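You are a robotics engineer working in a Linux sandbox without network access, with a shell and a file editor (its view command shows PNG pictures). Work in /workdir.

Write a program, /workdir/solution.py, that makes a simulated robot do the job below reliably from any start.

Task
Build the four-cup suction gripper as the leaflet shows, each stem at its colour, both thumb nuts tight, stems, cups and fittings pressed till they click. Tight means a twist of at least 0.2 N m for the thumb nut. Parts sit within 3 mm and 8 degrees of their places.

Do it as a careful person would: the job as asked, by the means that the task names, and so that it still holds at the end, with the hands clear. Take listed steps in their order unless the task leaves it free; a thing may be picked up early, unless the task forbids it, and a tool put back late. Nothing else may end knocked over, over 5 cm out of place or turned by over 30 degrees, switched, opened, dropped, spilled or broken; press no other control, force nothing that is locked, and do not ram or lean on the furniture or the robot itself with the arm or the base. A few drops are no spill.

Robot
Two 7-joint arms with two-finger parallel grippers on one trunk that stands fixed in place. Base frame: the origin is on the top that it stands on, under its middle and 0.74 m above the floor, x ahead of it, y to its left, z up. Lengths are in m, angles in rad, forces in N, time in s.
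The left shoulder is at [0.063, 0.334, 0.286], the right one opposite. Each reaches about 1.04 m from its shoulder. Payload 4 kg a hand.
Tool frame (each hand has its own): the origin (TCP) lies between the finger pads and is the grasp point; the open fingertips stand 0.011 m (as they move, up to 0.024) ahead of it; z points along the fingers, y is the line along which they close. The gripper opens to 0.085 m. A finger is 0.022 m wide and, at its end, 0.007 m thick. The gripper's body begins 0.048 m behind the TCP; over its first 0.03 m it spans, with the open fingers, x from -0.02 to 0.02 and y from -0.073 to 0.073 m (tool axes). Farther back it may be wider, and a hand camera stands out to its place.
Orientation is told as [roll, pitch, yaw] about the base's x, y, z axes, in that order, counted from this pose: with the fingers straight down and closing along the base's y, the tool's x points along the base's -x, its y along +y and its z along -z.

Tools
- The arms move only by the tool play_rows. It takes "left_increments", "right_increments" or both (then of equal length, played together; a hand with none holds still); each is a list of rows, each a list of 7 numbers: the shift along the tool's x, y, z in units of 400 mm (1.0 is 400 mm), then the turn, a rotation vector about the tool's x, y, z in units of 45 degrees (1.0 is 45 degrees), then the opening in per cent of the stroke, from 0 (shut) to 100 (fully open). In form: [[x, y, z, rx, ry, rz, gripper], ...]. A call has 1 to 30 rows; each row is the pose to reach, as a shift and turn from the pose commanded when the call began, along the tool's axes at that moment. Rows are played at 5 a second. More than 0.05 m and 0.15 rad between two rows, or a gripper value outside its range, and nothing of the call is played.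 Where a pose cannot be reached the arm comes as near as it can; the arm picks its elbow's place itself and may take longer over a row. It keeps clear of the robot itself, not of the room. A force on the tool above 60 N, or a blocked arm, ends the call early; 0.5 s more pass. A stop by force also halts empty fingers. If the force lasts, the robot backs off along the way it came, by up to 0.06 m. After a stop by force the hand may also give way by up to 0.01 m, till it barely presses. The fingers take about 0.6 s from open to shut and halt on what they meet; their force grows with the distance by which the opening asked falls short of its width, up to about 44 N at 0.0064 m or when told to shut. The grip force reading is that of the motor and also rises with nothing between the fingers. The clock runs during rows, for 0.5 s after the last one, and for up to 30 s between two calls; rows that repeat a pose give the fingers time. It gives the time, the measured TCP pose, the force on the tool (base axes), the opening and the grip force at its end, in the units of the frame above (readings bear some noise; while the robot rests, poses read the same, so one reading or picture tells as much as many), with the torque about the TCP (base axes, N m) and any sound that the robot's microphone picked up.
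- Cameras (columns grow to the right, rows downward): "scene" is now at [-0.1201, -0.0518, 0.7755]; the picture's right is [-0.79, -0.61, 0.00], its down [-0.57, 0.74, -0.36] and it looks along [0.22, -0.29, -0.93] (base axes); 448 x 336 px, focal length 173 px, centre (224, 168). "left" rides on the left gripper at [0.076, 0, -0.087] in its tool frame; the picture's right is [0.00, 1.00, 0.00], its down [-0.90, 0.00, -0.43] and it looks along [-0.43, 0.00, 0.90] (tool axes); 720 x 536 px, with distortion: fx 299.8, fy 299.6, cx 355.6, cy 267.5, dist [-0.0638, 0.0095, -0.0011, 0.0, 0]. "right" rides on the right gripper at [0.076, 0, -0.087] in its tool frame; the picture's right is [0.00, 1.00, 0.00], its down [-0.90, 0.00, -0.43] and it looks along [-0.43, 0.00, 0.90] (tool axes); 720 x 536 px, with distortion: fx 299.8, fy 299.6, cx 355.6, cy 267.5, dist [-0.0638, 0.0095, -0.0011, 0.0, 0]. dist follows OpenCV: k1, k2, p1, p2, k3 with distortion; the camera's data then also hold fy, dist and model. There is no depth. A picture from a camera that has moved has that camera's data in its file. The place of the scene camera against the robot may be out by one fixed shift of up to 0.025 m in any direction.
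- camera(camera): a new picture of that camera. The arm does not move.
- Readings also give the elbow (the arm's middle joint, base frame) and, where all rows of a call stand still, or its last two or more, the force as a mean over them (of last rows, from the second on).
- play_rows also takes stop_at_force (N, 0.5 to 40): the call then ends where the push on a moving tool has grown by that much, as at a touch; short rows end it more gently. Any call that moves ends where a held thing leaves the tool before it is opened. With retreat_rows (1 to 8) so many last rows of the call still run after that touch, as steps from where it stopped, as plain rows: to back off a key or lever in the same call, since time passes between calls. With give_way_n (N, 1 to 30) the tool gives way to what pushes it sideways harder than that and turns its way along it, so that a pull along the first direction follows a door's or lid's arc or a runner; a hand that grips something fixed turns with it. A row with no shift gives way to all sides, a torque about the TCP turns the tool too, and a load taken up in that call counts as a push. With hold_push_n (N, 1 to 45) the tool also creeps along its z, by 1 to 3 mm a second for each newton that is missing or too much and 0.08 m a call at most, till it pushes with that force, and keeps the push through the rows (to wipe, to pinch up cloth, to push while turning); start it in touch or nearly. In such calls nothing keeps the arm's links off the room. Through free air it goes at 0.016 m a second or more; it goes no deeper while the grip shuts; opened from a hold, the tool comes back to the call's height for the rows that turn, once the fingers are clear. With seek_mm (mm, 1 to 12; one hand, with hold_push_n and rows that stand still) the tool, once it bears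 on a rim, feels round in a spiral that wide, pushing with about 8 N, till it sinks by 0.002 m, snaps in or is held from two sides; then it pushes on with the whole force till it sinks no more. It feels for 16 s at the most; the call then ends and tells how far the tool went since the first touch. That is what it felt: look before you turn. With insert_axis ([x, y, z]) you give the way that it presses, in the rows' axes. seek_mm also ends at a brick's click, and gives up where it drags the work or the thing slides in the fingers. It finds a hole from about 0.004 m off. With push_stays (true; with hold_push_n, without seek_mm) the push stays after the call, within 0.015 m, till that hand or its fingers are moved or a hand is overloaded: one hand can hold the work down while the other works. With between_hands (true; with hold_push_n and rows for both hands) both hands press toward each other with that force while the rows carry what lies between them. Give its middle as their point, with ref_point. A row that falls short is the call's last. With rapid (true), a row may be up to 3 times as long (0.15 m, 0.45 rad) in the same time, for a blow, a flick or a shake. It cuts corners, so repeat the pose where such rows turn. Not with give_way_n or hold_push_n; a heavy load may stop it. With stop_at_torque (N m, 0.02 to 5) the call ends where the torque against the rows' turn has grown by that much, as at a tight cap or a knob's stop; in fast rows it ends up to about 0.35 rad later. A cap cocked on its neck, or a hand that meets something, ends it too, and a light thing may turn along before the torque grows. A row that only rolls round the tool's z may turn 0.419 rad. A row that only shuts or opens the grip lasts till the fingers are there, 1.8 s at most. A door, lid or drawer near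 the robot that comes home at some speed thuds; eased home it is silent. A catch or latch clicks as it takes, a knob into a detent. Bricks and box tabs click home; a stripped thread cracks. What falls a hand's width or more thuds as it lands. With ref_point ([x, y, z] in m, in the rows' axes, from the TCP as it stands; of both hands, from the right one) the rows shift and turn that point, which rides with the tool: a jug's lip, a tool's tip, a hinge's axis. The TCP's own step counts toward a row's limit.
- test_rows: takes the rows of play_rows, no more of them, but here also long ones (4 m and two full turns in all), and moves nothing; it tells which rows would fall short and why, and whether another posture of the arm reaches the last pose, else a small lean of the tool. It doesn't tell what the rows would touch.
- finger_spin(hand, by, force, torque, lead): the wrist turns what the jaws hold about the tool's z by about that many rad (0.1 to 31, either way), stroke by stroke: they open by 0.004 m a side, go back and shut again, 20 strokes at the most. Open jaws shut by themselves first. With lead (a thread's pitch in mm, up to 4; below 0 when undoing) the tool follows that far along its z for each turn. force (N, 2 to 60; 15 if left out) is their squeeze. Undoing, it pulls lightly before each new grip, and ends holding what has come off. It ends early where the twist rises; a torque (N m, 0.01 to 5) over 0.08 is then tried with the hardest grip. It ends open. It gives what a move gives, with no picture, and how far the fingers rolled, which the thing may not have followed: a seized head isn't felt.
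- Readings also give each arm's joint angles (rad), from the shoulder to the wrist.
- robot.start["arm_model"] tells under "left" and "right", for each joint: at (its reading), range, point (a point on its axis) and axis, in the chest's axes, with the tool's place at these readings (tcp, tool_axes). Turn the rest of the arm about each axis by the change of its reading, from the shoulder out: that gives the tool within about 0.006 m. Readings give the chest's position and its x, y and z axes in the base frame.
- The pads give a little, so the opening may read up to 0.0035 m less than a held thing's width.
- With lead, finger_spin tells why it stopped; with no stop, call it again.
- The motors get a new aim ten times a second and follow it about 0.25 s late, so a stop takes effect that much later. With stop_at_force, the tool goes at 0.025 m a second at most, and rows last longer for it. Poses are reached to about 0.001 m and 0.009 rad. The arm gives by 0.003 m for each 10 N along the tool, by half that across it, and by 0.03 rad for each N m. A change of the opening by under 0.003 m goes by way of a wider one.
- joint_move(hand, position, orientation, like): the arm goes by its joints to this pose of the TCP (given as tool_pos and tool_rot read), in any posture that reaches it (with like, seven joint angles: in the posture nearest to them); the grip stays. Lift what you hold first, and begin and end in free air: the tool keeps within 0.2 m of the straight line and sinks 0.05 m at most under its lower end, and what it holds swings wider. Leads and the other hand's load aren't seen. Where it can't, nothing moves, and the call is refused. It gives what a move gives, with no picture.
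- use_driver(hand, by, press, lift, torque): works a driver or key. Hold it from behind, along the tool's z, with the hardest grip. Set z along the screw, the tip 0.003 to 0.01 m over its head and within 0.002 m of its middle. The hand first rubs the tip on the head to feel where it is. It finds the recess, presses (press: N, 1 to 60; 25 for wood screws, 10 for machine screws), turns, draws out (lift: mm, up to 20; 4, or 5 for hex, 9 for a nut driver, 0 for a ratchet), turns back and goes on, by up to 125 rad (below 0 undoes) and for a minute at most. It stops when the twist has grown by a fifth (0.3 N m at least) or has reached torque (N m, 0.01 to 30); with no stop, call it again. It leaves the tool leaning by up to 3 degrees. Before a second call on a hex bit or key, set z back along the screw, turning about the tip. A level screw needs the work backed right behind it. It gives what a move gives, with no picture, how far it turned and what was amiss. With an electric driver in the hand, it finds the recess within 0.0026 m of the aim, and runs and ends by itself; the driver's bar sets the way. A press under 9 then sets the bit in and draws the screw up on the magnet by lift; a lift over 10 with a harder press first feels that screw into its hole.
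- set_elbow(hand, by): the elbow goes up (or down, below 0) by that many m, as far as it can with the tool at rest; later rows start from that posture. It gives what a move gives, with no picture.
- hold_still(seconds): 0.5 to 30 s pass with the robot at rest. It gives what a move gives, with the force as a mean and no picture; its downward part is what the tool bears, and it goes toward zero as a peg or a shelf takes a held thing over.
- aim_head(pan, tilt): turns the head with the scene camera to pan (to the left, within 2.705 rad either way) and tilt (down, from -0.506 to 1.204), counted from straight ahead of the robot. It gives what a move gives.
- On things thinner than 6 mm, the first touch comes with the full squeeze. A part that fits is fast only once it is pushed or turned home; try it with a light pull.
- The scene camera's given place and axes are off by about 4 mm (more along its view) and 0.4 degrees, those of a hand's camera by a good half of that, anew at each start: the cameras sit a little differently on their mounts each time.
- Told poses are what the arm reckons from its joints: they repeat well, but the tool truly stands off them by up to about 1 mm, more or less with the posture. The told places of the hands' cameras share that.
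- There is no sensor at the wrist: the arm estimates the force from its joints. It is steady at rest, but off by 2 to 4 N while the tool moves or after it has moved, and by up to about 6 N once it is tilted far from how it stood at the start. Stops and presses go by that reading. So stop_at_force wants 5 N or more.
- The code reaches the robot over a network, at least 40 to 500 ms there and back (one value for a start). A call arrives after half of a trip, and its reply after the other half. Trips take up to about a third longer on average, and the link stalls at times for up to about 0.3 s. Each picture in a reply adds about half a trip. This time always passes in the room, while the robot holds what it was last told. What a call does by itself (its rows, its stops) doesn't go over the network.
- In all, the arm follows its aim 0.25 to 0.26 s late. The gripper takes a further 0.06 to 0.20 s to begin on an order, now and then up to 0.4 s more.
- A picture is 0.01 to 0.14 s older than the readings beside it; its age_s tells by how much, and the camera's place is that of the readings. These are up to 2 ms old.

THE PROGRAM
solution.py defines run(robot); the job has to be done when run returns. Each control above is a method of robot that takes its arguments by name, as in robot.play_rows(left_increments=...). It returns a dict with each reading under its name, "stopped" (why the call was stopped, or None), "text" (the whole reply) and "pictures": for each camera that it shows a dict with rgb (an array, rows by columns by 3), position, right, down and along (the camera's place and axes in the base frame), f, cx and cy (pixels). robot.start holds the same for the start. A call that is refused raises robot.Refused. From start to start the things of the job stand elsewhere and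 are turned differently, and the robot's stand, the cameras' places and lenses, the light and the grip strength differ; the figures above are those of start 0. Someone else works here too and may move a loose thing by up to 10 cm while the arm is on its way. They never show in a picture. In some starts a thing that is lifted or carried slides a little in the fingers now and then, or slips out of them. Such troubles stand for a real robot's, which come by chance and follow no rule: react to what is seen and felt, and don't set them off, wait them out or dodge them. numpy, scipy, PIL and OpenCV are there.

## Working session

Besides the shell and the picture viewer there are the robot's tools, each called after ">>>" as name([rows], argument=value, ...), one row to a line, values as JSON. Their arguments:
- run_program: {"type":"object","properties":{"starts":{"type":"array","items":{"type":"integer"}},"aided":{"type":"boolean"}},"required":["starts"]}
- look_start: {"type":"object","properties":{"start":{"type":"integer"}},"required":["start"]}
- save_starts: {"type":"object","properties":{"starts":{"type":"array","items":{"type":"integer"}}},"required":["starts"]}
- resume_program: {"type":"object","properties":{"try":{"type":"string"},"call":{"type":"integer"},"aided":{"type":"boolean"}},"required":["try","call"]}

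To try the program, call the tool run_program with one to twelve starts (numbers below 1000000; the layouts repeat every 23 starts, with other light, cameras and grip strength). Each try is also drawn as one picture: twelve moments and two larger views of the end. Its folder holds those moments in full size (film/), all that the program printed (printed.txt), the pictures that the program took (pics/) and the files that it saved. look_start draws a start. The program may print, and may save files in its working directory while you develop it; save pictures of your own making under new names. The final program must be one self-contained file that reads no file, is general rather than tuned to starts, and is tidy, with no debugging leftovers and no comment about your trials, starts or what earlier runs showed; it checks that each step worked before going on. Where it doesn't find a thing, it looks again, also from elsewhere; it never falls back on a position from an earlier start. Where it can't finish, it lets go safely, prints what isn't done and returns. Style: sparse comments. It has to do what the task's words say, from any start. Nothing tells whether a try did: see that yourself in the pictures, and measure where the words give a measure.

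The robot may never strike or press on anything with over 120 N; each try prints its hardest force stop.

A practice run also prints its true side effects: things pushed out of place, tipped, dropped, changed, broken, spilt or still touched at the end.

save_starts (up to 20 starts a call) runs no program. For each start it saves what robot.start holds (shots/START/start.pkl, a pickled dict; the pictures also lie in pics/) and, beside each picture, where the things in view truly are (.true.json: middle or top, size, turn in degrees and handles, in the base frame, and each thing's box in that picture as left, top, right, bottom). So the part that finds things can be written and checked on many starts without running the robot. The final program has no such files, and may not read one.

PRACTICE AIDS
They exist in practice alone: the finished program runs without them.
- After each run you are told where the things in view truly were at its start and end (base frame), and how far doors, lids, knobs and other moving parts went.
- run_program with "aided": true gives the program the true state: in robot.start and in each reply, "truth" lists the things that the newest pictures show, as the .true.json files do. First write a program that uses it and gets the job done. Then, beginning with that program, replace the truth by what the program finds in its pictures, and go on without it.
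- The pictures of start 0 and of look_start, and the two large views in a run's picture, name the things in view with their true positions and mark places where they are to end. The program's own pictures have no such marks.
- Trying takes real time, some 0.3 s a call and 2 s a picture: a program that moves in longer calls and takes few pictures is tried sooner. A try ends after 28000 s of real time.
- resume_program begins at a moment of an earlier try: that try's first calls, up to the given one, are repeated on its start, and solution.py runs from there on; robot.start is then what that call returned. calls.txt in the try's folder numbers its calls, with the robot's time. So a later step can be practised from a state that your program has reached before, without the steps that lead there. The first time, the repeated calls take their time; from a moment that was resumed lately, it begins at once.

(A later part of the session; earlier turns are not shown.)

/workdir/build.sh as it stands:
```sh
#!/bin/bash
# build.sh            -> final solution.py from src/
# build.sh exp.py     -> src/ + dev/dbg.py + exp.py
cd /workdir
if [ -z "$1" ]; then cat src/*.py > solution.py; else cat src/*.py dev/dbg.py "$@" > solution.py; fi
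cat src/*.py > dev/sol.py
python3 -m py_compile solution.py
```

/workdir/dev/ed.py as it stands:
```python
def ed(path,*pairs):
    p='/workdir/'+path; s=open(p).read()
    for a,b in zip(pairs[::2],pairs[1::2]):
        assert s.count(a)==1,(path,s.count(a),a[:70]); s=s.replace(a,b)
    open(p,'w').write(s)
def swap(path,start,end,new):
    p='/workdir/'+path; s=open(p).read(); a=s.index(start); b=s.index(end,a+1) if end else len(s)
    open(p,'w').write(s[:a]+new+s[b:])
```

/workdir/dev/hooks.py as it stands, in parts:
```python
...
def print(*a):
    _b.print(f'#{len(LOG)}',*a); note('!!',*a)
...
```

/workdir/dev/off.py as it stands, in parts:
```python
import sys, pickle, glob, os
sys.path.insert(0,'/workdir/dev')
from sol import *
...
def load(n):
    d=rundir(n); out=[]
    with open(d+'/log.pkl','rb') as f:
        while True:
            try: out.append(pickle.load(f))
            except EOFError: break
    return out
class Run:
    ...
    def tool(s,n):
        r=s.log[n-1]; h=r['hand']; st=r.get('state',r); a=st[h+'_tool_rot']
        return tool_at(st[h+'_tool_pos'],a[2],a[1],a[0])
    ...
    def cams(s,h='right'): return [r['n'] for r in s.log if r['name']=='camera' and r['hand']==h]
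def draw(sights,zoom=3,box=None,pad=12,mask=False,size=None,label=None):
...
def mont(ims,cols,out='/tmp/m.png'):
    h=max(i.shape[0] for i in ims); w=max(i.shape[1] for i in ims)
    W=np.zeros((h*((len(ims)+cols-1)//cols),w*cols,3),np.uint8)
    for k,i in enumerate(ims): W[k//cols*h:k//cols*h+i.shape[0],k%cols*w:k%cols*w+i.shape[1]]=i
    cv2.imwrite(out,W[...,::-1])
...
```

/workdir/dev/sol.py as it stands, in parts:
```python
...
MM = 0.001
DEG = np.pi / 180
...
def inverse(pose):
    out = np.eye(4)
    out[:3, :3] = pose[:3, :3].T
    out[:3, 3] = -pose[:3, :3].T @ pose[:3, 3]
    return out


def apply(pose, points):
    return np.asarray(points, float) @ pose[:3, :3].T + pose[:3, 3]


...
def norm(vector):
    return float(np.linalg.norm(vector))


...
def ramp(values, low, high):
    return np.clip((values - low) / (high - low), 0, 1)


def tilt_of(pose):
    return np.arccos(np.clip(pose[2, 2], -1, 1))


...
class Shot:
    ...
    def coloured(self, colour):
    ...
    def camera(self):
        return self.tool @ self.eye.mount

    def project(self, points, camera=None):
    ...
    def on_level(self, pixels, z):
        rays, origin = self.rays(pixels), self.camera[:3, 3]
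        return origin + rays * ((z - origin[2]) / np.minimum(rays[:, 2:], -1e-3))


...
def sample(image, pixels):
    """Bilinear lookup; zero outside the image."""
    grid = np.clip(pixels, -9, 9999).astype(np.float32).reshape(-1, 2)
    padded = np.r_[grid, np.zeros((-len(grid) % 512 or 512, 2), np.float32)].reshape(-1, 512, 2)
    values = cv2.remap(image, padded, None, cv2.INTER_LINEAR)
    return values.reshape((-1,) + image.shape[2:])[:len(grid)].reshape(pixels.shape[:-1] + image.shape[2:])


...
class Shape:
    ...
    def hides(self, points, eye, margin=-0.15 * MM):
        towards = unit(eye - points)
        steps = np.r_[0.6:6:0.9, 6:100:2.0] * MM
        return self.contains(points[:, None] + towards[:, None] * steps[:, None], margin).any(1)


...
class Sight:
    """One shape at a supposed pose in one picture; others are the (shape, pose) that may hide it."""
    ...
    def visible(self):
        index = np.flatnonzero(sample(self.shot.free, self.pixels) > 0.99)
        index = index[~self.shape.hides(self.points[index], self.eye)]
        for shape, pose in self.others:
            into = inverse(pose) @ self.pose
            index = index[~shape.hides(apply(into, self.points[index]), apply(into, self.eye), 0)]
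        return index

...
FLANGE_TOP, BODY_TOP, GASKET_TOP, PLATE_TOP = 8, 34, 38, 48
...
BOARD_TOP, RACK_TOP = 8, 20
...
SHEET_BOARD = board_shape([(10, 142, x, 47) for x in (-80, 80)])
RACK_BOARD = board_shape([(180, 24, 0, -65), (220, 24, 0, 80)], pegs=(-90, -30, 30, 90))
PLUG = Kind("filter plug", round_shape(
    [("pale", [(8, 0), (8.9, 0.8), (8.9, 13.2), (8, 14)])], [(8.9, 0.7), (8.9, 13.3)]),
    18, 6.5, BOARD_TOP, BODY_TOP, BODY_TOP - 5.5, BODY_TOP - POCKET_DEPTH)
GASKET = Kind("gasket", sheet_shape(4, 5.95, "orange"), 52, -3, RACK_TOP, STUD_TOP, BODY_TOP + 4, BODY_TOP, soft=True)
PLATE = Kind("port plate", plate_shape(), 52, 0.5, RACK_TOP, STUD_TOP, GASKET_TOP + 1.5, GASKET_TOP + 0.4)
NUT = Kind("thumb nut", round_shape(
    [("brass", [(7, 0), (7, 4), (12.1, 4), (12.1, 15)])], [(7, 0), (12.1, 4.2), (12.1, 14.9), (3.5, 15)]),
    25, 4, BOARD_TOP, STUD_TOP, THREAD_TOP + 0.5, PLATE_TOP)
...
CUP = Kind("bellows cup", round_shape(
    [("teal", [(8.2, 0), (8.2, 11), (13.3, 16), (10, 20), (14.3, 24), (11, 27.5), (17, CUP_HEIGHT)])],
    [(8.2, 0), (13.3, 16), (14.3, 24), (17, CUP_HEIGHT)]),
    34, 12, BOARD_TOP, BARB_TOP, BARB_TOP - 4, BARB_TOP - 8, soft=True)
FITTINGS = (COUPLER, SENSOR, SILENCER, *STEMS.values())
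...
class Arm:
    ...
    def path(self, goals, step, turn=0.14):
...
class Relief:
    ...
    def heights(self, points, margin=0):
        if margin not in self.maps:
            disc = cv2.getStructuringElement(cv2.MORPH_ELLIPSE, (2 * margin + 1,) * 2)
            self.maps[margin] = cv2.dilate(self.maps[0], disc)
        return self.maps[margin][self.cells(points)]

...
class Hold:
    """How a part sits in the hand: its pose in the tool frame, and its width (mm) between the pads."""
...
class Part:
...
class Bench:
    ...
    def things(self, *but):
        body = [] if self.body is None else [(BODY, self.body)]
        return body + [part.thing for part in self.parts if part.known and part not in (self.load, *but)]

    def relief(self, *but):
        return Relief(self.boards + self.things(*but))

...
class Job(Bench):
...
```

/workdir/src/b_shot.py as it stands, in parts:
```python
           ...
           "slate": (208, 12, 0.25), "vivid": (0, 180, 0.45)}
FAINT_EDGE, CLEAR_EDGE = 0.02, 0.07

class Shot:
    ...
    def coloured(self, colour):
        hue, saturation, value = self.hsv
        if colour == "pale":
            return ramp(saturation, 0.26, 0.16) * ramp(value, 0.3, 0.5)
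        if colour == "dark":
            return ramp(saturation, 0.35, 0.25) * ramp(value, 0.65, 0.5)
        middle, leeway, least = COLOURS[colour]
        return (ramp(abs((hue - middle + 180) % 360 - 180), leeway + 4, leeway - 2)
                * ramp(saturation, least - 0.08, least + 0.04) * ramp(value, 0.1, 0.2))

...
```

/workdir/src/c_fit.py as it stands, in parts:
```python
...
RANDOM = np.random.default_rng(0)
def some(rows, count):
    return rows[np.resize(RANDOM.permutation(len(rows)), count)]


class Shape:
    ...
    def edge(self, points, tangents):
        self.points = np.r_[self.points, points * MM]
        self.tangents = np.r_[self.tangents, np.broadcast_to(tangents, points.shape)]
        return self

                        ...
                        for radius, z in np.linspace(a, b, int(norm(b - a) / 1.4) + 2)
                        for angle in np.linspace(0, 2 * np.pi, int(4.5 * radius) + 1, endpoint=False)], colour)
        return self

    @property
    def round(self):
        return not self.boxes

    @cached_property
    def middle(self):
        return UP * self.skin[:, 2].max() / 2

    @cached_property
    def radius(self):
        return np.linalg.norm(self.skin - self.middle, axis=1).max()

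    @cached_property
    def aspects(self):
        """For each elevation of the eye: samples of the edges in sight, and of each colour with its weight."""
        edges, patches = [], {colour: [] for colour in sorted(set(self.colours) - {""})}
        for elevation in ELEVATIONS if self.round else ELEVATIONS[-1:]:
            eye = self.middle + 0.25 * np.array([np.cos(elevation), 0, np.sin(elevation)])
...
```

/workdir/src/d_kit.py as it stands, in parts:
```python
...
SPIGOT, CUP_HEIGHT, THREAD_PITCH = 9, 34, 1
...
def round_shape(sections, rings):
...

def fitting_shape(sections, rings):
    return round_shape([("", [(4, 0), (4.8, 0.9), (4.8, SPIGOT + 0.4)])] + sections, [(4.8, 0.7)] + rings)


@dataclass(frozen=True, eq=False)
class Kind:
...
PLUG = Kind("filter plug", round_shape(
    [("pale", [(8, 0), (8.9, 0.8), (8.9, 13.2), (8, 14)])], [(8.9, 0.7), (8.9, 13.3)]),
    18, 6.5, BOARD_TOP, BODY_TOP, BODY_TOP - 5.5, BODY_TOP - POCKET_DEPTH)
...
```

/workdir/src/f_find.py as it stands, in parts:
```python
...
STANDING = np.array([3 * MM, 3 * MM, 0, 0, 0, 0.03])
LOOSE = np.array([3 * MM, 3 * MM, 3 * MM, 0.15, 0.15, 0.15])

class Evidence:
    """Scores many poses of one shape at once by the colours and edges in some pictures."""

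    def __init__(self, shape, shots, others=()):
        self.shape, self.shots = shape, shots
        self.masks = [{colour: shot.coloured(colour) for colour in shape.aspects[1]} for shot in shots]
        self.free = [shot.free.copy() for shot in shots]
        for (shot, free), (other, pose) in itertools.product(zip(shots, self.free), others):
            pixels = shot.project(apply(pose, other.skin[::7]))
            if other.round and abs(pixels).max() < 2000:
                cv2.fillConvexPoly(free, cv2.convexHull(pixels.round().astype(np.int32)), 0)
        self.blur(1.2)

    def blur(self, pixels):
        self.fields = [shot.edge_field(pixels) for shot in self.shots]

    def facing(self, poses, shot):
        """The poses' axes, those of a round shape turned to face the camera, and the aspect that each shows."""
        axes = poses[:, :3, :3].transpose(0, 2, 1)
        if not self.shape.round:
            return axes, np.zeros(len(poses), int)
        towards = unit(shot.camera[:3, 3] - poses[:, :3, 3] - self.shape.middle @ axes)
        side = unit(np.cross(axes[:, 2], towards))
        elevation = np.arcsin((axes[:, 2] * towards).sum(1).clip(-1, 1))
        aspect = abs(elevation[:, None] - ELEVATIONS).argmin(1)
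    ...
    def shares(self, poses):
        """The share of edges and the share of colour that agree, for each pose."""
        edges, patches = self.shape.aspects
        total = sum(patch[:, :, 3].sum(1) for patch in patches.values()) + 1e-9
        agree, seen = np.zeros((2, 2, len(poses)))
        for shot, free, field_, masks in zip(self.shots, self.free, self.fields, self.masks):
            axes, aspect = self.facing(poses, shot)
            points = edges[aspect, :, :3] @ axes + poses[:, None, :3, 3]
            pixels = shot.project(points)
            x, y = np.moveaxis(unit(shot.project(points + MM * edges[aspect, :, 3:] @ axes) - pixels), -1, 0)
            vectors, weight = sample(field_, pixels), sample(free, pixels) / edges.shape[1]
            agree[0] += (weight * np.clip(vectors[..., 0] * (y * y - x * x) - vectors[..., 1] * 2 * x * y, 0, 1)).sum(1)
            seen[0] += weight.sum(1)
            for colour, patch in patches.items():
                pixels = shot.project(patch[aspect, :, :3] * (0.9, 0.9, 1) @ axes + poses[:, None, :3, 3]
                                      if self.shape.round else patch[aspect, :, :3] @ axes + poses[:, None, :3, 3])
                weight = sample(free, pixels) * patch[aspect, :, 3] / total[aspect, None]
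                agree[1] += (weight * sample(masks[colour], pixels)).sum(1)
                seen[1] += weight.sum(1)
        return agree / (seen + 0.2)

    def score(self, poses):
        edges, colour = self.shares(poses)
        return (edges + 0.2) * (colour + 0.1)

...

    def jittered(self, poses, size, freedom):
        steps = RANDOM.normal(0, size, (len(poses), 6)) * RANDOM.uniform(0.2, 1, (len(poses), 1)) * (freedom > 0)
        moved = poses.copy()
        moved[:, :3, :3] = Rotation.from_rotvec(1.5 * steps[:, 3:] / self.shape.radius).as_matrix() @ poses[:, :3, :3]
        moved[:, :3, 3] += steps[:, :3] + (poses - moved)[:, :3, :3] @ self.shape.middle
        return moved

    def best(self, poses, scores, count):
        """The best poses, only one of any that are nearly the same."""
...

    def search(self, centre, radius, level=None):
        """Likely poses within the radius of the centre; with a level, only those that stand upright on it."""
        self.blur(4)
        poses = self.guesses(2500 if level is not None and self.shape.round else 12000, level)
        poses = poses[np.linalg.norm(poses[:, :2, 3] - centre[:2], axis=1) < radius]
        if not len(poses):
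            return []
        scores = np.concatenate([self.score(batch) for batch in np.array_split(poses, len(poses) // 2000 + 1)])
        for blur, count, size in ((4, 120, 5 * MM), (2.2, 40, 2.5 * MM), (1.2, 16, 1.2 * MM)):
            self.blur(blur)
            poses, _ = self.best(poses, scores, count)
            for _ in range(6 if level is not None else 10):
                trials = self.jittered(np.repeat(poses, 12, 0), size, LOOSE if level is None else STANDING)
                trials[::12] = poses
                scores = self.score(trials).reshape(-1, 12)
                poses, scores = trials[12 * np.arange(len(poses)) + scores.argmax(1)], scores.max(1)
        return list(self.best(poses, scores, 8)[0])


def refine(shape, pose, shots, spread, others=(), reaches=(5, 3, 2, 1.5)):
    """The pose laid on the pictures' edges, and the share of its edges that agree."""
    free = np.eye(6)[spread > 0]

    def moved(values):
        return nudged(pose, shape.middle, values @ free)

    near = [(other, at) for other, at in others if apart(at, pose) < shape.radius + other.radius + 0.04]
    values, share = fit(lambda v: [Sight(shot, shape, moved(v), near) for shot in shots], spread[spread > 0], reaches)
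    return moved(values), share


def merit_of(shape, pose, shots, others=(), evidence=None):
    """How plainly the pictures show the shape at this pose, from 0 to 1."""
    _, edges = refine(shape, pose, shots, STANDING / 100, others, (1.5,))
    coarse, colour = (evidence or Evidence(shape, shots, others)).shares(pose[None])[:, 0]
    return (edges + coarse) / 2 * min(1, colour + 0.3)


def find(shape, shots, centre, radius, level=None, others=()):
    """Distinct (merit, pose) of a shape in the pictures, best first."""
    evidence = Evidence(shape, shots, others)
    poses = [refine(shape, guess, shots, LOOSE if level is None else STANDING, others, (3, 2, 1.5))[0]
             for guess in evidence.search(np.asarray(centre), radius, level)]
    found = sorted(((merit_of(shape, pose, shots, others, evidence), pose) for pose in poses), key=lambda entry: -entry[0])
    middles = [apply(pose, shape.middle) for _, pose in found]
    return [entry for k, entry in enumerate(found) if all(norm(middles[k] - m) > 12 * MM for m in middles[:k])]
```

>>> run_program(starts=[25], aided=true)

```text
start 25: the program ran to its end; ended at 75 s after 154 calls; force stops 0; side effects: none; picture: runs/021_start25/film.png
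truly, at the start (base frame, m): gripper body middle [0.183, -0.319, 0.03], turned 87.0 degrees; filter plug middle [0.242, -0.721, 0.015], turned -92.0 degrees; filter plug middle [0.286, -0.693, 0.015], turned -92.0 degrees; filter plug middle [0.291, -0.543, 0.015], turned -92.0 degrees; filter plug middle [0.249, -0.512, 0.015], turned -92.0 degrees; gasket middle [0.195, -0.615, 0.022], turned 88.0 degrees; port plate middle [0.113, -0.612, 0.025], turned 88.0 degrees; thumb nut middle [0.246, -0.646, 0.016], turned -92.0 degrees; thumb nut middle [0.248, -0.587, 0.016], turned -92.0 degrees; hose coupler middle [0.264, -0.073, 0.031], turned 86.0 degrees; vacuum sensor middle [0.269, -0.003, 0.029], turned 86.0 degrees; brass silencer middle [0.274, 0.067, 0.033], turned 86.0 degrees; red cup stem middle [0.127, 0.037, 0.038], turned 86.0 degrees; yellow cup stem middle [0.118, -0.082, 0.038], turned 86.0 degrees; green cup stem middle [0.131, 0.097, 0.038], turned 86.0 degrees; blue cup stem middle [0.123, -0.023, 0.038], turned 86.0 degrees
truly, at the end (base frame, m): gripper body middle [0.183, -0.319, 0.03], turned 87.0 degrees; filter plug middle [0.242, -0.721, 0.015], turned -92.0 degrees; filter plug middle [0.286, -0.693, 0.015], turned -92.0 degrees; filter plug middle [0.291, -0.543, 0.015], turned -92.0 degrees; filter plug middle [0.249, -0.512, 0.015], turned -92.0 degrees; gasket middle [0.195, -0.615, 0.022], turned 88.0 degrees; port plate middle [0.113, -0.612, 0.025], turned 88.0 degrees; thumb nut middle [0.246, -0.646, 0.016], turned -92.0 degrees; thumb nut middle [0.248, -0.587, 0.016], turned -92.0 degrees; hose coupler middle [0.264, -0.073, 0.031], turned 86.0 degrees; vacuum sensor middle [0.269, -0.003, 0.029], turned 86.0 degrees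; brass silencer middle [0.274, 0.067, 0.033], turned 86.0 degrees; red cup stem middle [0.127, 0.037, 0.038], turned 86.0 degrees; yellow cup stem middle [0.118, -0.082, 0.038], turned 86.0 degrees; green cup stem middle [0.131, 0.097, 0.038], turned 86.0 degrees; blue cup stem middle [0.123, -0.023, 0.038], turned 86.0 degrees
'16']]
0.6 -0.31 [['.', '.', '.'], ['12', '.', '.'], ['33', '21', '5']]
0.6 -0.29 [['.', '.', '.'], ['.', '.', '.'], ['18', '5', '.']]
0.6 -0.27 [['.', '.', '.'], ['.', '.', '.'], ['.', '.', '.']]
0.75 -0.33 [['.', '.', '.'], ['27', '14', '.'], ['44', '32', '16']]
0.75 -0.31 [['.', '.', '.'], ['7', '.', '.'], ['32', '21', '4']]
0.75 -0.29 [['.', '.', '.'], ['.', '.', '.'], ['14', '.', '.']]
0.75 -0.27 [['.', '.', '.'], ['.', '.', '.'], ['.', '.', '.']]
#5 44.8 l   p[450.6, 399.5, 280.9] r[0.001, 0.002, 1.567] F[-0.1, 0.2, 0.9] T[-0.19, -0.06, 0.07] o0.0851 g0.1 
#6 47.9 r   p[310.0, -399.4, 200.7] r[0.0, 0.004, -3.14] F[-0.6, -0.2, 1.4] T[-0.07, -0.23, 0.04] o0.0851 g0.1 
#7 57.9 r joint_move {'position': [0.31, -0.4, 0.2], 'orientation': [0, 0, 3.14], 'like': [2.9, -0.3, 3.0, 2.2, 0, 0.7, 0]} p[310.1, -400.2, 200.5] r[-0.002, 0.005, -3.14] F[-0.4, 1.4, 1.5] T[-0.34, -0.06, 0.01] o0.0851 g0.0 
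clock: 57.9
left_tool_pos: [0.4506, 0.3995, 0.2809]
left_tool_rot: [0.0, -0.004, 1.567]
left_ft_force: [0.0, 0.1, 0.4]
left_torque: [-0.15, -0.02, 0.13]
left_opening: 0.0851
left_grip_force: 0.1
left_joint angles: [0.035, 0.239, 0.269, 1.676, -0.065, 1.236, 1.822]
left_elbow: [0.1619, 0.3319, 0.6939
[1.038, 0.014, 1.37, 2.243, -0.021, 0.892, 0.346] [0.075, -0.325, 0.7058]
#8 62.8 r joint_move {'position': [0.31, -0.4, 0.2], 'orientation': [0, 0, 3.14], 'like': [-0.25, 0.3, 0, 2.2, 0, 0.7, 0.25]} p[309.8, -399.9, 199.5] r[-0.002, 0.003, 3.142] F[-0.2, 0.7, 1.3] T[-0.11, 0.15, 0.06] o0.0851 g0.0 
clock: 62.8
left_tool_pos: [0.4506, 0.3995, 0.2809]
left_tool_rot: [0.0, -0.004, 1.567]
left_ft_force: [0.4, -0.1, 0.4]
left_torque: [-0.13, 0.03, 0.22]
left_opening: 0.0851
left_grip_force: 0.0
left_joint angles: [0.035, 0.239, 0.269, 1.676, -0.065, 1.236, 1.822]
left_elbow: [0.1619, 0.3319, 0.6939
[-0.304, 0.033, -0.023, 2.217, -0.003, 0.89, 0.283] [0.0708, -0.3391, 0.7059]
#9 68.8 r joint_move {'position': [0.31, -0.4, 0.2], 'orientation': [0, 0, 3.14], 'like': [2.0, -1.1, 1.5, 2.4, 1.2, 1.3, -1.5]} p[309.9, -400.2, 200.3] r[-0.004, 0.002, -3.14] F[-1.3, 1.7, 1.6] T[-0.31, -0.45, 0.09] o0.0851 g0.1 
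[1.742, -0.913, 1.169, 2.239, 0.826, 1.431, -0.923] [0.1249, -0.6532, 0.5479]
#10 75.4 r joint_move {'position': [0.31, -0.4, 0.2], 'orientation': [0, 0, 3.14], 'like': [-0.25, 0.3, 0, 2.2, 0, 0.7, 0.25]} p[310.1, -400.1, 200.2] r[0.003, -0.002, 3.136] F[-3.5, 1.3, 1.3] T[-0.3, -0.35, 0.06] o0.0851 g0.1 
[-0.302, 0.037, -0.028, 2.211, 0.005, 0.895, 0.265] [0.073, -0.34, 0.7061]
```

```bash
cd /workdir && grep -E "^0\.[0-9]+ " runs/021_start25/printed.txt; python3 - <<'E'
import glob,json
o=[]
for d in sorted(glob.glob('/workdir/shots/*'),key=lambda s:int(s.split('/')[-1])):
    for f in glob.glob(d+'/pics/*.true.json'):
        j=json.load(open(f)); j=j if isinstance(j,list) else j.get('things',j)
        t=[t for t in j if t['name']=='gripper body']
        if t: o.append((d.split('/')[-1],t[0]['centre'][:2],t[0]['yaw'])); break
print(o)
E
```

```text
0.3 -0.33 [['16', '.', '.'], ['39', '26', '7'], ['46', '32', '16']]
0.3 -0.31 [['.', '.', '.'], ['24', '12', '.'], ['36', '22', '5']]
0.3 -0.29 [['.', '.', '.'], ['.', '.', '.'], ['23', '10', '.']]
0.3 -0.27 [['.', '.', '.'], ['.', '.', '.'], ['4', '.', '.']]
0.44 -0.33 [['7', '.', '.'], ['36', '22', '4'], ['46', '32', '16']]
0.44 -0.31 [['.', '.', '.'], ['19', '6', '.'], ['35', '22', '5']]
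0.44 -0.29 [['.', '.', '.'], ['.', '.', '.'], ['20', '7', '.']]
0.44 -0.27 [['.', '.', '.'], ['.', '.', '.'], ['.', '.', '.']]
0.6 -0.33 [['.', '.', '.'], ['31', '18', '.'], ['46', '32', '16']]
0.6 -0.31 [['.', '.', '.'], ['12', '.', '.'], ['33', '21', '5']]
0.6 -0.29 [['.', '.', '.'], ['.', '.', '.'], ['18', '5', '.']]
0.6 -0.27 [['.', '.', '.'], ['.', '.', '.'], ['.', '.', '.']]
0.75 -0.33 [['.', '.', '.'], ['27', '14', '.'], ['44', '32', '16']]
0.75 -0.31 [['.', '.', '.'], ['7', '.', '.'], ['32', '21', '4']]
0.75 -0.29 [['.', '.', '.'], ['.', '.', '.'], ['14', '.', '.']]
0.75 -0.27 [['.', '.', '.'], ['.', '.', '.'], ['.', '.', '.']]
[('0', [0.189, -0.304], 86.0), ('1', [0.203, -0.313], 97.0), ('2', [0.183, -0.319], 87.0), ('3', [0.218, -0.291], 93.0), ('4', [0.187, -0.316], 94.0), ('5', [0.209, -0.324], 94.0), ('6', [0.216, -0.317], 71.0), ('7', [0.188, -0.321], 88.0), ('8', [0.208, -0.311], 99.0), ('9', [0.216, -0.304], 76.0), ('10', [0.22, -0.304], 86.0), ('11', [0.22, -0.296], 89.0), ('12', [0.183, -0.298], 95.0), ('13', [0.211, -0.315], 99.0), ('14', [0.194, -0.322], 100.0), ('15', [0.215, -0.313], 87.0), ('16', [0.184, -0.297], 94.0), ('17', [0.213, -0.32], 102.0), ('18', [0.213, -0.296], 96.0), ('19', [0.196, -0.297], 95.0), ('20', [0.197, -0.295], 81.0), ('21', [0.2, -0.301], 90.0), ('22', [0.196, -0.318], 101.0)]
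```

```bash
cd /workdir
PYTHONPATH=dev python3 - <<'E'
from ed import *
swap('src/f_find.py','class Evidence:','    def blur(self','''class Evidence:
    """Scores many poses of one shape at once by the colours and edges in some pictures.

    The ground is a height for a thing that stands upright, or the relief that a loose thing lies on.
    """

    def __init__(self, shape, shots, others=(), ground=0.0):
        self.shape, self.shots, self.ground, self.loose = shape, shots, ground, not np.isscalar(ground)
        self.masks = [{colour: shot.coloured(colour) for colour in shape.aspects[1]} for shot in shots]
        self.free = [shot.free.copy() for shot in shots]
        for (shot, free), (other, pose) in itertools.product(zip(shots, self.free), others):
            pixels = shot.project(apply(pose, other.skin[other.round | (other.colours == "vivid")][::3]))
            if len(pixels) and abs(pixels).max() < 2000:
                cv2.fillConvexPoly(free, cv2.convexHull(pixels.round().astype(np.int32)), 0)
        self.blur(1.2)

''')
swap('src/f_find.py','    def score(self, poses):','    def jittered(','''    def resting(self, poses):
        """1 where a pose rests on the ground, down to 0 where it floats, is sunk in or lies off the table."""
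        if not self.loose:
            return np.ones(len(poses))
        points = self.shape.hull @ poses[:, :3, :3].transpose(0, 2, 1) + poses[:, None, :3, 3]
        floating = (points[..., 2] - self.ground.heights(points, 3)).min(1)
        sunk = np.percentile(self.ground.heights(points) - points[..., 2], 80, axis=1)
        return ramp(floating, 12 * MM, 3 * MM) * ramp(sunk, 8 * MM, 0) * (abs(poses[:, 0, 3] - 0.22) < 0.22)

    def score(self, poses):
        edges, colour = self.shares(poses)
        return (edges + 0.2) * (colour + 0.1) * self.resting(poses)

    def guesses(self, count):
        """Random poses that put a point of the shape on a pixel of its colour, near an edge."""
        poses = [np.zeros((0, 4, 4))]
        for shot, free, field_, masks in zip(self.shots, self.free, self.fields, self.masks):
            colour = min(masks, key=lambda name: masks[name].sum() / np.sum(self.shape.colours == name))
            busy = cv2.dilate(np.linalg.norm(field_, axis=2), np.ones((11, 11))) > 0.25
            pixels = np.argwhere(masks[colour] * free * busy > 0.5)[:, ::-1]
            if len(pixels):
                pixels = pixels[abs(shot.on_level(pixels, 0.02)[:, 0] - 0.22) < 0.26]
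            if not len(pixels):
                continue
            angles = np.c_[RANDOM.uniform(-np.pi, np.pi, count), np.zeros((count, 2))]
            if self.loose and self.shape.round:
                angles[:, 1] = np.where(RANDOM.random(count) < 0.6, RANDOM.choice((0, 1, 1, 1, 2), count) * np.pi / 2,
                                        RANDOM.uniform(0, np.pi, count))
            elif self.loose:
                angles[:, 1:] = RANDOM.normal(0, (0.1, 0.25), (count, 2))
            guess = np.tile(np.eye(4), (count, 1, 1))
            guess[:, :3, :3] = Rotation.from_euler("ZYX", angles).as_matrix()
            anchor = np.einsum("nij,nj->ni", guess[:, :3, :3], some(self.shape.skin[self.shape.colours == colour], count))
            foot = self.ground
            if self.loose:
                foot = (RANDOM.choice((0, 0, BOARD_TOP, BOARD_TOP, RACK_TOP, BODY_TOP, PLATE_TOP), (count, 1)) * MM
                        - (guess[:, 2, :3] @ self.shape.hull.T).min(1, keepdims=True))
            guess[:, :3, 3] = shot.on_level(some(pixels, count), foot + anchor[:, 2:]) - anchor
            poses.append(guess[self.resting(guess) > 0.5])
        return np.concatenate(poses)

''')
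swap('src/f_find.py','    def search(self','def refine(','''    def search(self, centre, radius):
        """Likely poses within the radius of the centre."""
        self.blur(4)
        poses = self.guesses(20000 if self.loose else 2500 if self.shape.round else 12000)
        poses = poses[np.linalg.norm(poses[:, :2, 3] - centre[:2], axis=1) < radius]
        if not len(poses):
            return []
        scores = np.concatenate([self.score(batch) for batch in np.array_split(poses, len(poses) // 2000 + 1)])
        for blur, count, size in ((4, 120, 5 * MM), (2.2, 40, 2.5 * MM), (1.2, 16, 1.2 * MM)):
            self.blur(blur)
            poses, _ = self.best(poses, scores, count)
            for _ in range(10 if self.loose else 6):
                trials = self.jittered(np.repeat(poses, 12, 0), size, LOOSE if self.loose else STANDING)
                trials[::12] = poses
                scores = self.score(trials).reshape(-1, 12)
                poses, scores = trials[12 * np.arange(len(poses)) + scores.argmax(1)], scores.max(1)
        return list(self.best(poses, scores, 8)[0])


''')
swap('src/f_find.py','def merit_of(',None,'''def merit_of(shape, pose, shots, others=(), evidence=None):
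    """How plainly the pictures show the shape at this pose, from 0 to 1."""
    evidence = evidence or Evidence(shape, shots, others)
    _, edges = refine(shape, pose, shots, STANDING / 100, others, (1.5,))
    coarse, colour = evidence.shares(pose[None])[:, 0]
    return (edges + coarse) / 2 * min(1, colour + 0.3) * evidence.resting(pose[None])[0]


def find(shape, shots, centre, radius, ground, others=()):
    """Distinct (merit, pose) of a shape in the pictures, best first."""
    evidence = Evidence(shape, shots, others, ground)
    poses = [refine(shape, guess, shots, LOOSE if evidence.loose else STANDING, others, (3, 2, 1.5))[0]
             for guess in evidence.search(np.asarray(centre), radius)]
    found = sorted(((merit_of(shape, pose, shots, others, evidence), pose) for pose in poses), key=lambda entry: -entry[0])
    middles = [apply(pose, shape.middle) for _, pose in found]
    return [entry for k, entry in enumerate(found) if all(norm(middles[k] - m) > 12 * MM for m in middles[:k])]

''')
ed('src/c_fit.py','''    @cached_property
    def aspects(self):''','''    @cached_property
    def hull(self):
        return some(self.skin, 60) if self.round else some(self.skin, 150) * (1, 1, 0)

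    @cached_property
    def aspects(self):''')
E
./build.sh; cat >> dev/off.py <<'E'
KINDS={k.name:k for k in (PLUG,GASKET,PLATE,NUT,CUP,*FITTINGS)}
def worlds(R):
    out=[]
    with open(R.d+'/world.pkl','rb') as f:
        while True:
            try: out.append(pickle.load(f))
            except EOFError: return out
def bench(w):
    j=Job.__new__(Job); j.body=w['body']; j.boards=list(zip((SHEET_BOARD,RACK_BOARD),w['boards']))
    j.parts=[Part(KINDS[n],p,known=k,standing=s,port=u,mounted=m) for n,p,k,s,u,m in w['parts']]
    j.load=None if w['load'] is None else j.parts[w['load']]; j.hold=w['hold'] and Hold(*w['hold']); return j
def truths(R,ns,name):
    return [np.array(t['centre']) for n in ns for t in R.log[n-1].get('truth',[]) if t['name']==name.replace(' stem',' cup stem')]
E
cat > /tmp/t4.py <<'E'
import sys,time; sys.path.insert(0,'/workdir/dev')
from off import *
for a in sys.argv[1:]:
    r,s,most=map(int,a.split(','))
    R=Run((r,s)); k=0
    for w in worlds(R):
        if R.log[w['n']-1]['name']!='camera' or w['load'] is not None or not any(not p[2] for p in w['parts']): continue
        k+=1
        if k>most: break
        j=bench(w); part=[p for p in j.parts if not p.known][0]; ns=[n for n in R.cams() if n<=w['n']][-3:]
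        shots=[R.shot(n) for n in ns]; t=time.time(); sh=part.kind.shape
        f=find(sh,shots,shots[1].tool[:2,3],.3,j.relief(part),j.things(part)); T=truths(R,ns,part.kind.name)
        def tag(p):
            d=min([norm(apply(p,sh.middle)-c) for c in T],default=1)
            return f'*{d*1000:.0f}' if d<.012 else ''
        print(s,ns,part.kind.name,f'{time.time()-t:.0f}s',' '.join(f"{m:.2f}{tag(p)}{(apply(p,sh.middle)*1000).round().astype(int).tolist()}t{tilt_of(p)/DEG:.0f}".replace(' ','') for m,p in f[:3]))
E
python3 /tmp/t4.py 20,23,9 20,27,9 20,24,7 20,26,6 20,28,1
```

```text
23 [86, 88, 90] filter plug 2s 0.67*1[282,-664,15]t7 0.51[319,-464,9]t145 0.42[299,-481,7]t141
27 [44, 46, 48] filter plug 2s 0.76*2[242,-544,16]t9 0.32[353,-444,15]t47 0.29[274,-447,14]t63
24 [320, 322, 324] brass silencer 2s 0.55*2[368,-79,10]t97
24 [336, 338, 340] brass silencer 2s 0.61*1[300,160,8]t96
24 [342, 344, 346] brass silencer 2s 0.53*5[300,162,13]t111
24 [348, 350, 352] brass silencer 2s 0.59*2[300,159,9]t100
24 [354, 356, 358] brass silencer 2s 0.25[309,-374,70]t139 0.16[309,-265,72]t10
24 [368, 370, 372] brass silencer 2s 0.25[313,-383,71]t144 0.24[319,-255,65]t48
24 [376, 378, 380] brass silencer 2s 0.23[309,-257,67]t46 0.22[312,-380,71]t32 0.15[321,-378,59]t71
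26 [140, 142, 144] thumb nut 2s 0.64*2[258,-522,14]t9
26 [146, 148, 150] thumb nut 2s 0.61*1[259,-523,15]t1
26 [152, 154, 156] thumb nut 1s 0.36*12[258,-534,19]t11 0.30*10[259,-514,19]t40
26 [158, 160, 162] thumb nut 2s 0.60*2[259,-523,14]t3
26 [234, 236, 238] thumb nut 2s 0.66*2[312,-244,54]t11
26 [254, 256, 258] thumb nut 2s 0.71*2[312,-243,54]t5 0.25[331,-244,56]t72
28 [278, 280, 282] hose coupler 2s 0.50*3[257,-69,30]t8
```

```bash
cd /workdir && cat > /tmp/t5.py <<'E'
import sys,time; sys.path.insert(0,'/workdir/dev')
from off import *
ims=[]
for s in range(23,29):
    R=Run((20,s)); W=[w for w in worlds(R) if w['parts']]
    if not W: continue
    w=W[0]; j=bench(w); c=[n for n in R.cams() if n<=w['n']]
    plug=[p for p in j.parts if p.kind is PLUG][0]; sh=PLUG.shape
    q=R.shot(c[1]); eye=apply(inverse(plug.pose),q.camera[:3,3]); sk=sh.skin[~sh.hides(sh.skin,eye)]*(.85,.85,1)
    px=q.project(apply(plug.pose,sk)); top=sk[:,2]>.0135
    print(s,'top',[np.percentile(sample(h,px[top]),(10,50,90)).round(2) for h in q.hsv],'side',[np.percentile(sample(h,px[~top]),(10,50,90)).round(2) for h in q.hsv])
    ims.append(draw([Sight(q,sh,plug.pose)],size=(220,220),pad=20))
    for ns in (c[0:3],c[9:12],c[-3:]):
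        shots=[R.shot(n) for n in ns]
        f=find(sh,shots,shots[1].tool[:2,3],.3,j.relief(),j.things())
        print('  ',ns,' '.join(f"{m:.2f}{(apply(p,sh.middle)*1000).round().astype(int).tolist()}t{tilt_of(p)/DEG:.0f}".replace(' ','') for m,p in f[:3]))
        sg=max((Sight(q,sh,f[0][1]) for q in shots),key=lambda g:len(g.visible()))
        ims.append(draw([sg],size=(220,220),pad=20,label=f'{f[0][0]:.2f}'))
mont(ims,8)
E
python3 /tmp/t5.py
```

```text
23 top [array([110.08, 152.79, 196.65]), array([0.  , 0.01, 0.01]), array([1.32, 1.35, 1.37])] side [array([153.69, 196.53, 210.45]), array([0.01, 0.02, 0.04]), array([1.06, 1.28, 1.38])]
   [3, 5, 7] 0.37[231,-333,7]t19 0.32[125,-373,14]t70
   [21, 23, 25] 0.35[182,-165,6]t65 0.35[155,-167,8]t145 0.35[73,-2,7]t47
   [34, 36, 38] 0.34[275,-420,32]t48 0.33[313,-216,35]t29 0.32[272,-431,20]t57
24 top [array([139.26, 163.25, 192.17]), array([0.01, 0.01, 0.01]), array([1.26, 1.3 , 1.32])] side [array([191.77, 203.75, 211.28]), array([0.01, 0.02, 0.04]), array([0.93, 1.24, 1.38])]
   [3, 5, 7] 0.36[178,-446,7]t77 0.34[204,-480,8]t66 0.30[218,-483,11]t66
   [21, 23, 25] 0.43[71,-3,6]t134 0.35[138,80,39]t159 0.35[232,-173,7]t160
   [34, 36, 38] 0.37[85,-376,6]t39 0.33[313,-223,34]t28 0.30[268,-418,16]t45
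26 top [array([191.56, 207.77, 221.82]), array([0.01, 0.02, 0.02]), array([1.31, 1.35, 1.38])] side [array([204.27, 213.39, 221.93]), array([0.02, 0.03, 0.06]), array([1.  , 1.27, 1.41])]
   [3, 5, 7] 0.35[182,-425,4]t20 0.35[228,-440,8]t49 0.27[91,-372,11]t66
   [21, 23, 25] 0.41[133,28,41]t157 0.37[72,-22,8]t119 0.34[75,-1,12]t60
   [34, 36, 38] 0.33[282,-412,40]t61 0.33[273,-428,18]t48 0.23[272,-357,18]t60
27 top [array([211.76, 215.63, 221.28]), array([0.02, 0.03, 0.03]), array([1.38, 1.41, 1.43])] side [array([211.96, 216.01, 222.  ]), array([0.03, 0.04, 0.07]), array([1.02, 1.3 , 1.41])]
   [3, 5, 7] 0.38[197,-481,9]t64 0.37[185,-481,5]t57
   [21, 23, 25] 0.43[135,-183,6]t48 0.41[74,-4,9]t47 0.38[74,-30,11]t38
   [34, 36, 38] 0.53[135,-83,31]t115 0.43[316,-405,38]t147 0.35[314,-214,35]t30
28 top [array([192.22, 205.81, 219.19]), array([0.01, 0.02, 0.02]), array([1.37, 1.41, 1.44])] side [array([203.95, 212.16, 222.16]), array([0.02, 0.03, 0.05]), array([1.06, 1.32, 1.46])]
   [3, 5, 7] 0.43[254,-456,9]t52 0.38[176,-458,6]t156 0.34[177,-469,13]t136
   [21, 23, 25] 0.43[118,-75,30]t38 0.37[156,-190,7]t61 0.36[142,101,35]t108
   [34, 36, 38] 0.37[84,-374,4]t52 0.33[93,-368,10]t49 0.30[273,-21,24]t92
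```

View /tmp/m.png

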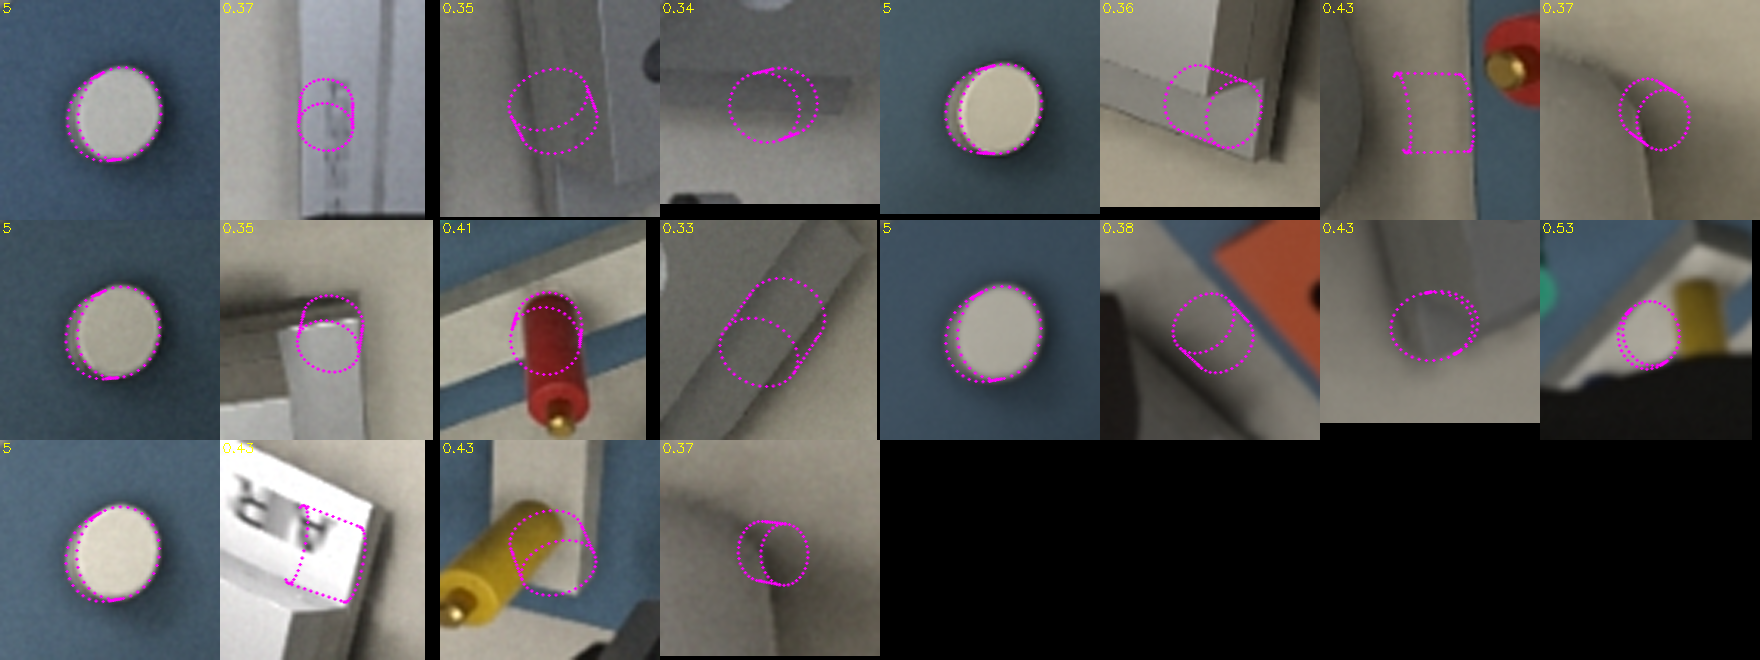

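```bash
cd /workdir && PYTHONPATH=dev python3 - <<'E'
from ed import *
ed('src/b_shot.py','''        if colour == "pale":
            return ramp(saturation, 0.26, 0.16) * ramp(value, 0.3, 0.5)
        if colour == "dark":
            return ramp(saturation, 0.35, 0.25) * ramp(value, 0.65, 0.5)
''','''        if colour in GREYS:
            most, brightness = GREYS[colour]
            return ramp(saturation, most + 0.05, most - 0.05) * ramp(value, *brightness)
''','''FAINT_EDGE, CLEAR_EDGE = 0.02''','''# most saturation, and the brightness that does not and that does count
GREYS = {"white": (0.18, (0.8, 1.1)), "pale": (0.21, (0.3, 0.5)), "dark": (0.3, (0.65, 0.5))}
FAINT_EDGE, CLEAR_EDGE = 0.02''')
ed('src/d_kit.py','[("pale", [(8, 0), (8.9, 0.8)','[("white", [(8, 0), (8.9, 0.8)','''def fitting_shape(sections, rings):
    return round_shape([("", [(4, 0), (4.8, 0.9), (4.8, SPIGOT + 0.4)])] + sections, [(4.8, 0.7)] + rings)


''','')
ed('src/f_find.py','return agree / (seen + 0.2)','return agree / np.maximum(seen + 0.2, 0.6 * len(self.shots))')
E
./build.sh; python3 /tmp/t5.py | grep -v top; python3 /tmp/t4.py 20,23,9 20,27,9 20,24,5 20,26,3
```

```text
   [3, 5, 7] 0.33[231,-329,11]t79 0.31[229,-351,11]t84 0.30[228,-364,10]t77
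   [21, 23, 25] 0.32[318,23,20]t96 0.29[319,35,15]t96 0.23[276,44,29]t110
   [34, 36, 38] 0.32[273,-50,30]t86 0.30[346,-222,15]t52 0.26[278,-65,42]t34
   [3, 5, 7] 0.42[255,-438,11]t79 0.26[260,-416,7]t80
   [21, 23, 25] 0.29[315,17,13]t93 0.20[272,32,27]t76 0.19[330,6,5]t44
   [34, 36, 38] 0.36[347,-209,31]t87 0.33[269,-53,26]t73 0.31[348,-230,14]t11
   [3, 5, 7] 0.39[262,-422,15]t84
   [21, 23, 25] 0.22[271,50,26]t77 0.20[331,32,4]t41 0.20[331,-29,4]t51
   [34, 36, 38] 0.35[357,-179,16]t85 0.33[314,-213,37]t27 0.31[349,-216,15]t11
   [3, 5, 7] 0.41[237,-430,8]t68
   [21, 23, 25] 0.37[312,24,17]t90 0.33[313,44,14]t3 0.32[313,1,15]t83
   [34, 36, 38] 0.38[357,-220,15]t98 0.32[346,-220,33]t76 0.21[349,-187,13]t18
   [3, 5, 7] 0.39[262,-455,13]t74 0.35[261,-440,8]t61 0.27[222,-341,8]t75
   [21, 23, 25] 0.28[314,24,21]t93 0.20[273,48,27]t76 0.20[331,32,5]t41
   [34, 36, 38] 0.35[348,-204,32]t100 0.30[359,-187,13]t8 0.26[353,-216,43]t14
23 [86, 88, 90] filter plug 2s 0.66*1[283,-664,15]t4 0.39[351,-448,14]t58 0.28[270,-447,14]t109
27 [44, 46, 48] filter plug 2s 0.72*2[243,-543,16]t9 0.27[273,-444,14]t149 0.27[354,-443,17]t168
24 [320, 322, 324] brass silencer 2s 0.55*3[368,-79,10]t97
24 [336, 338, 340] brass silencer 2s 0.63*1[300,160,8]t95
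24 [342, 344, 346] brass silencer 2s 0.58*2[299,160,10]t96
24 [348, 350, 352] brass silencer 2s 0.59*2[300,159,9]t100
24 [354, 356, 358] brass silencer 2s 0.16[304,-256,68]t158 0.13[316,-264,68]t145 0.10[305,-384,69]t168
26 [140, 142, 144] thumb nut 2s 0.63*2[258,-522,14]t11
26 [146, 148, 150] thumb nut 2s 0.57*1[259,-523,15]t1
26 [152, 154, 156] thumb nut 1s 0.27*6[258,-529,16]t11
```

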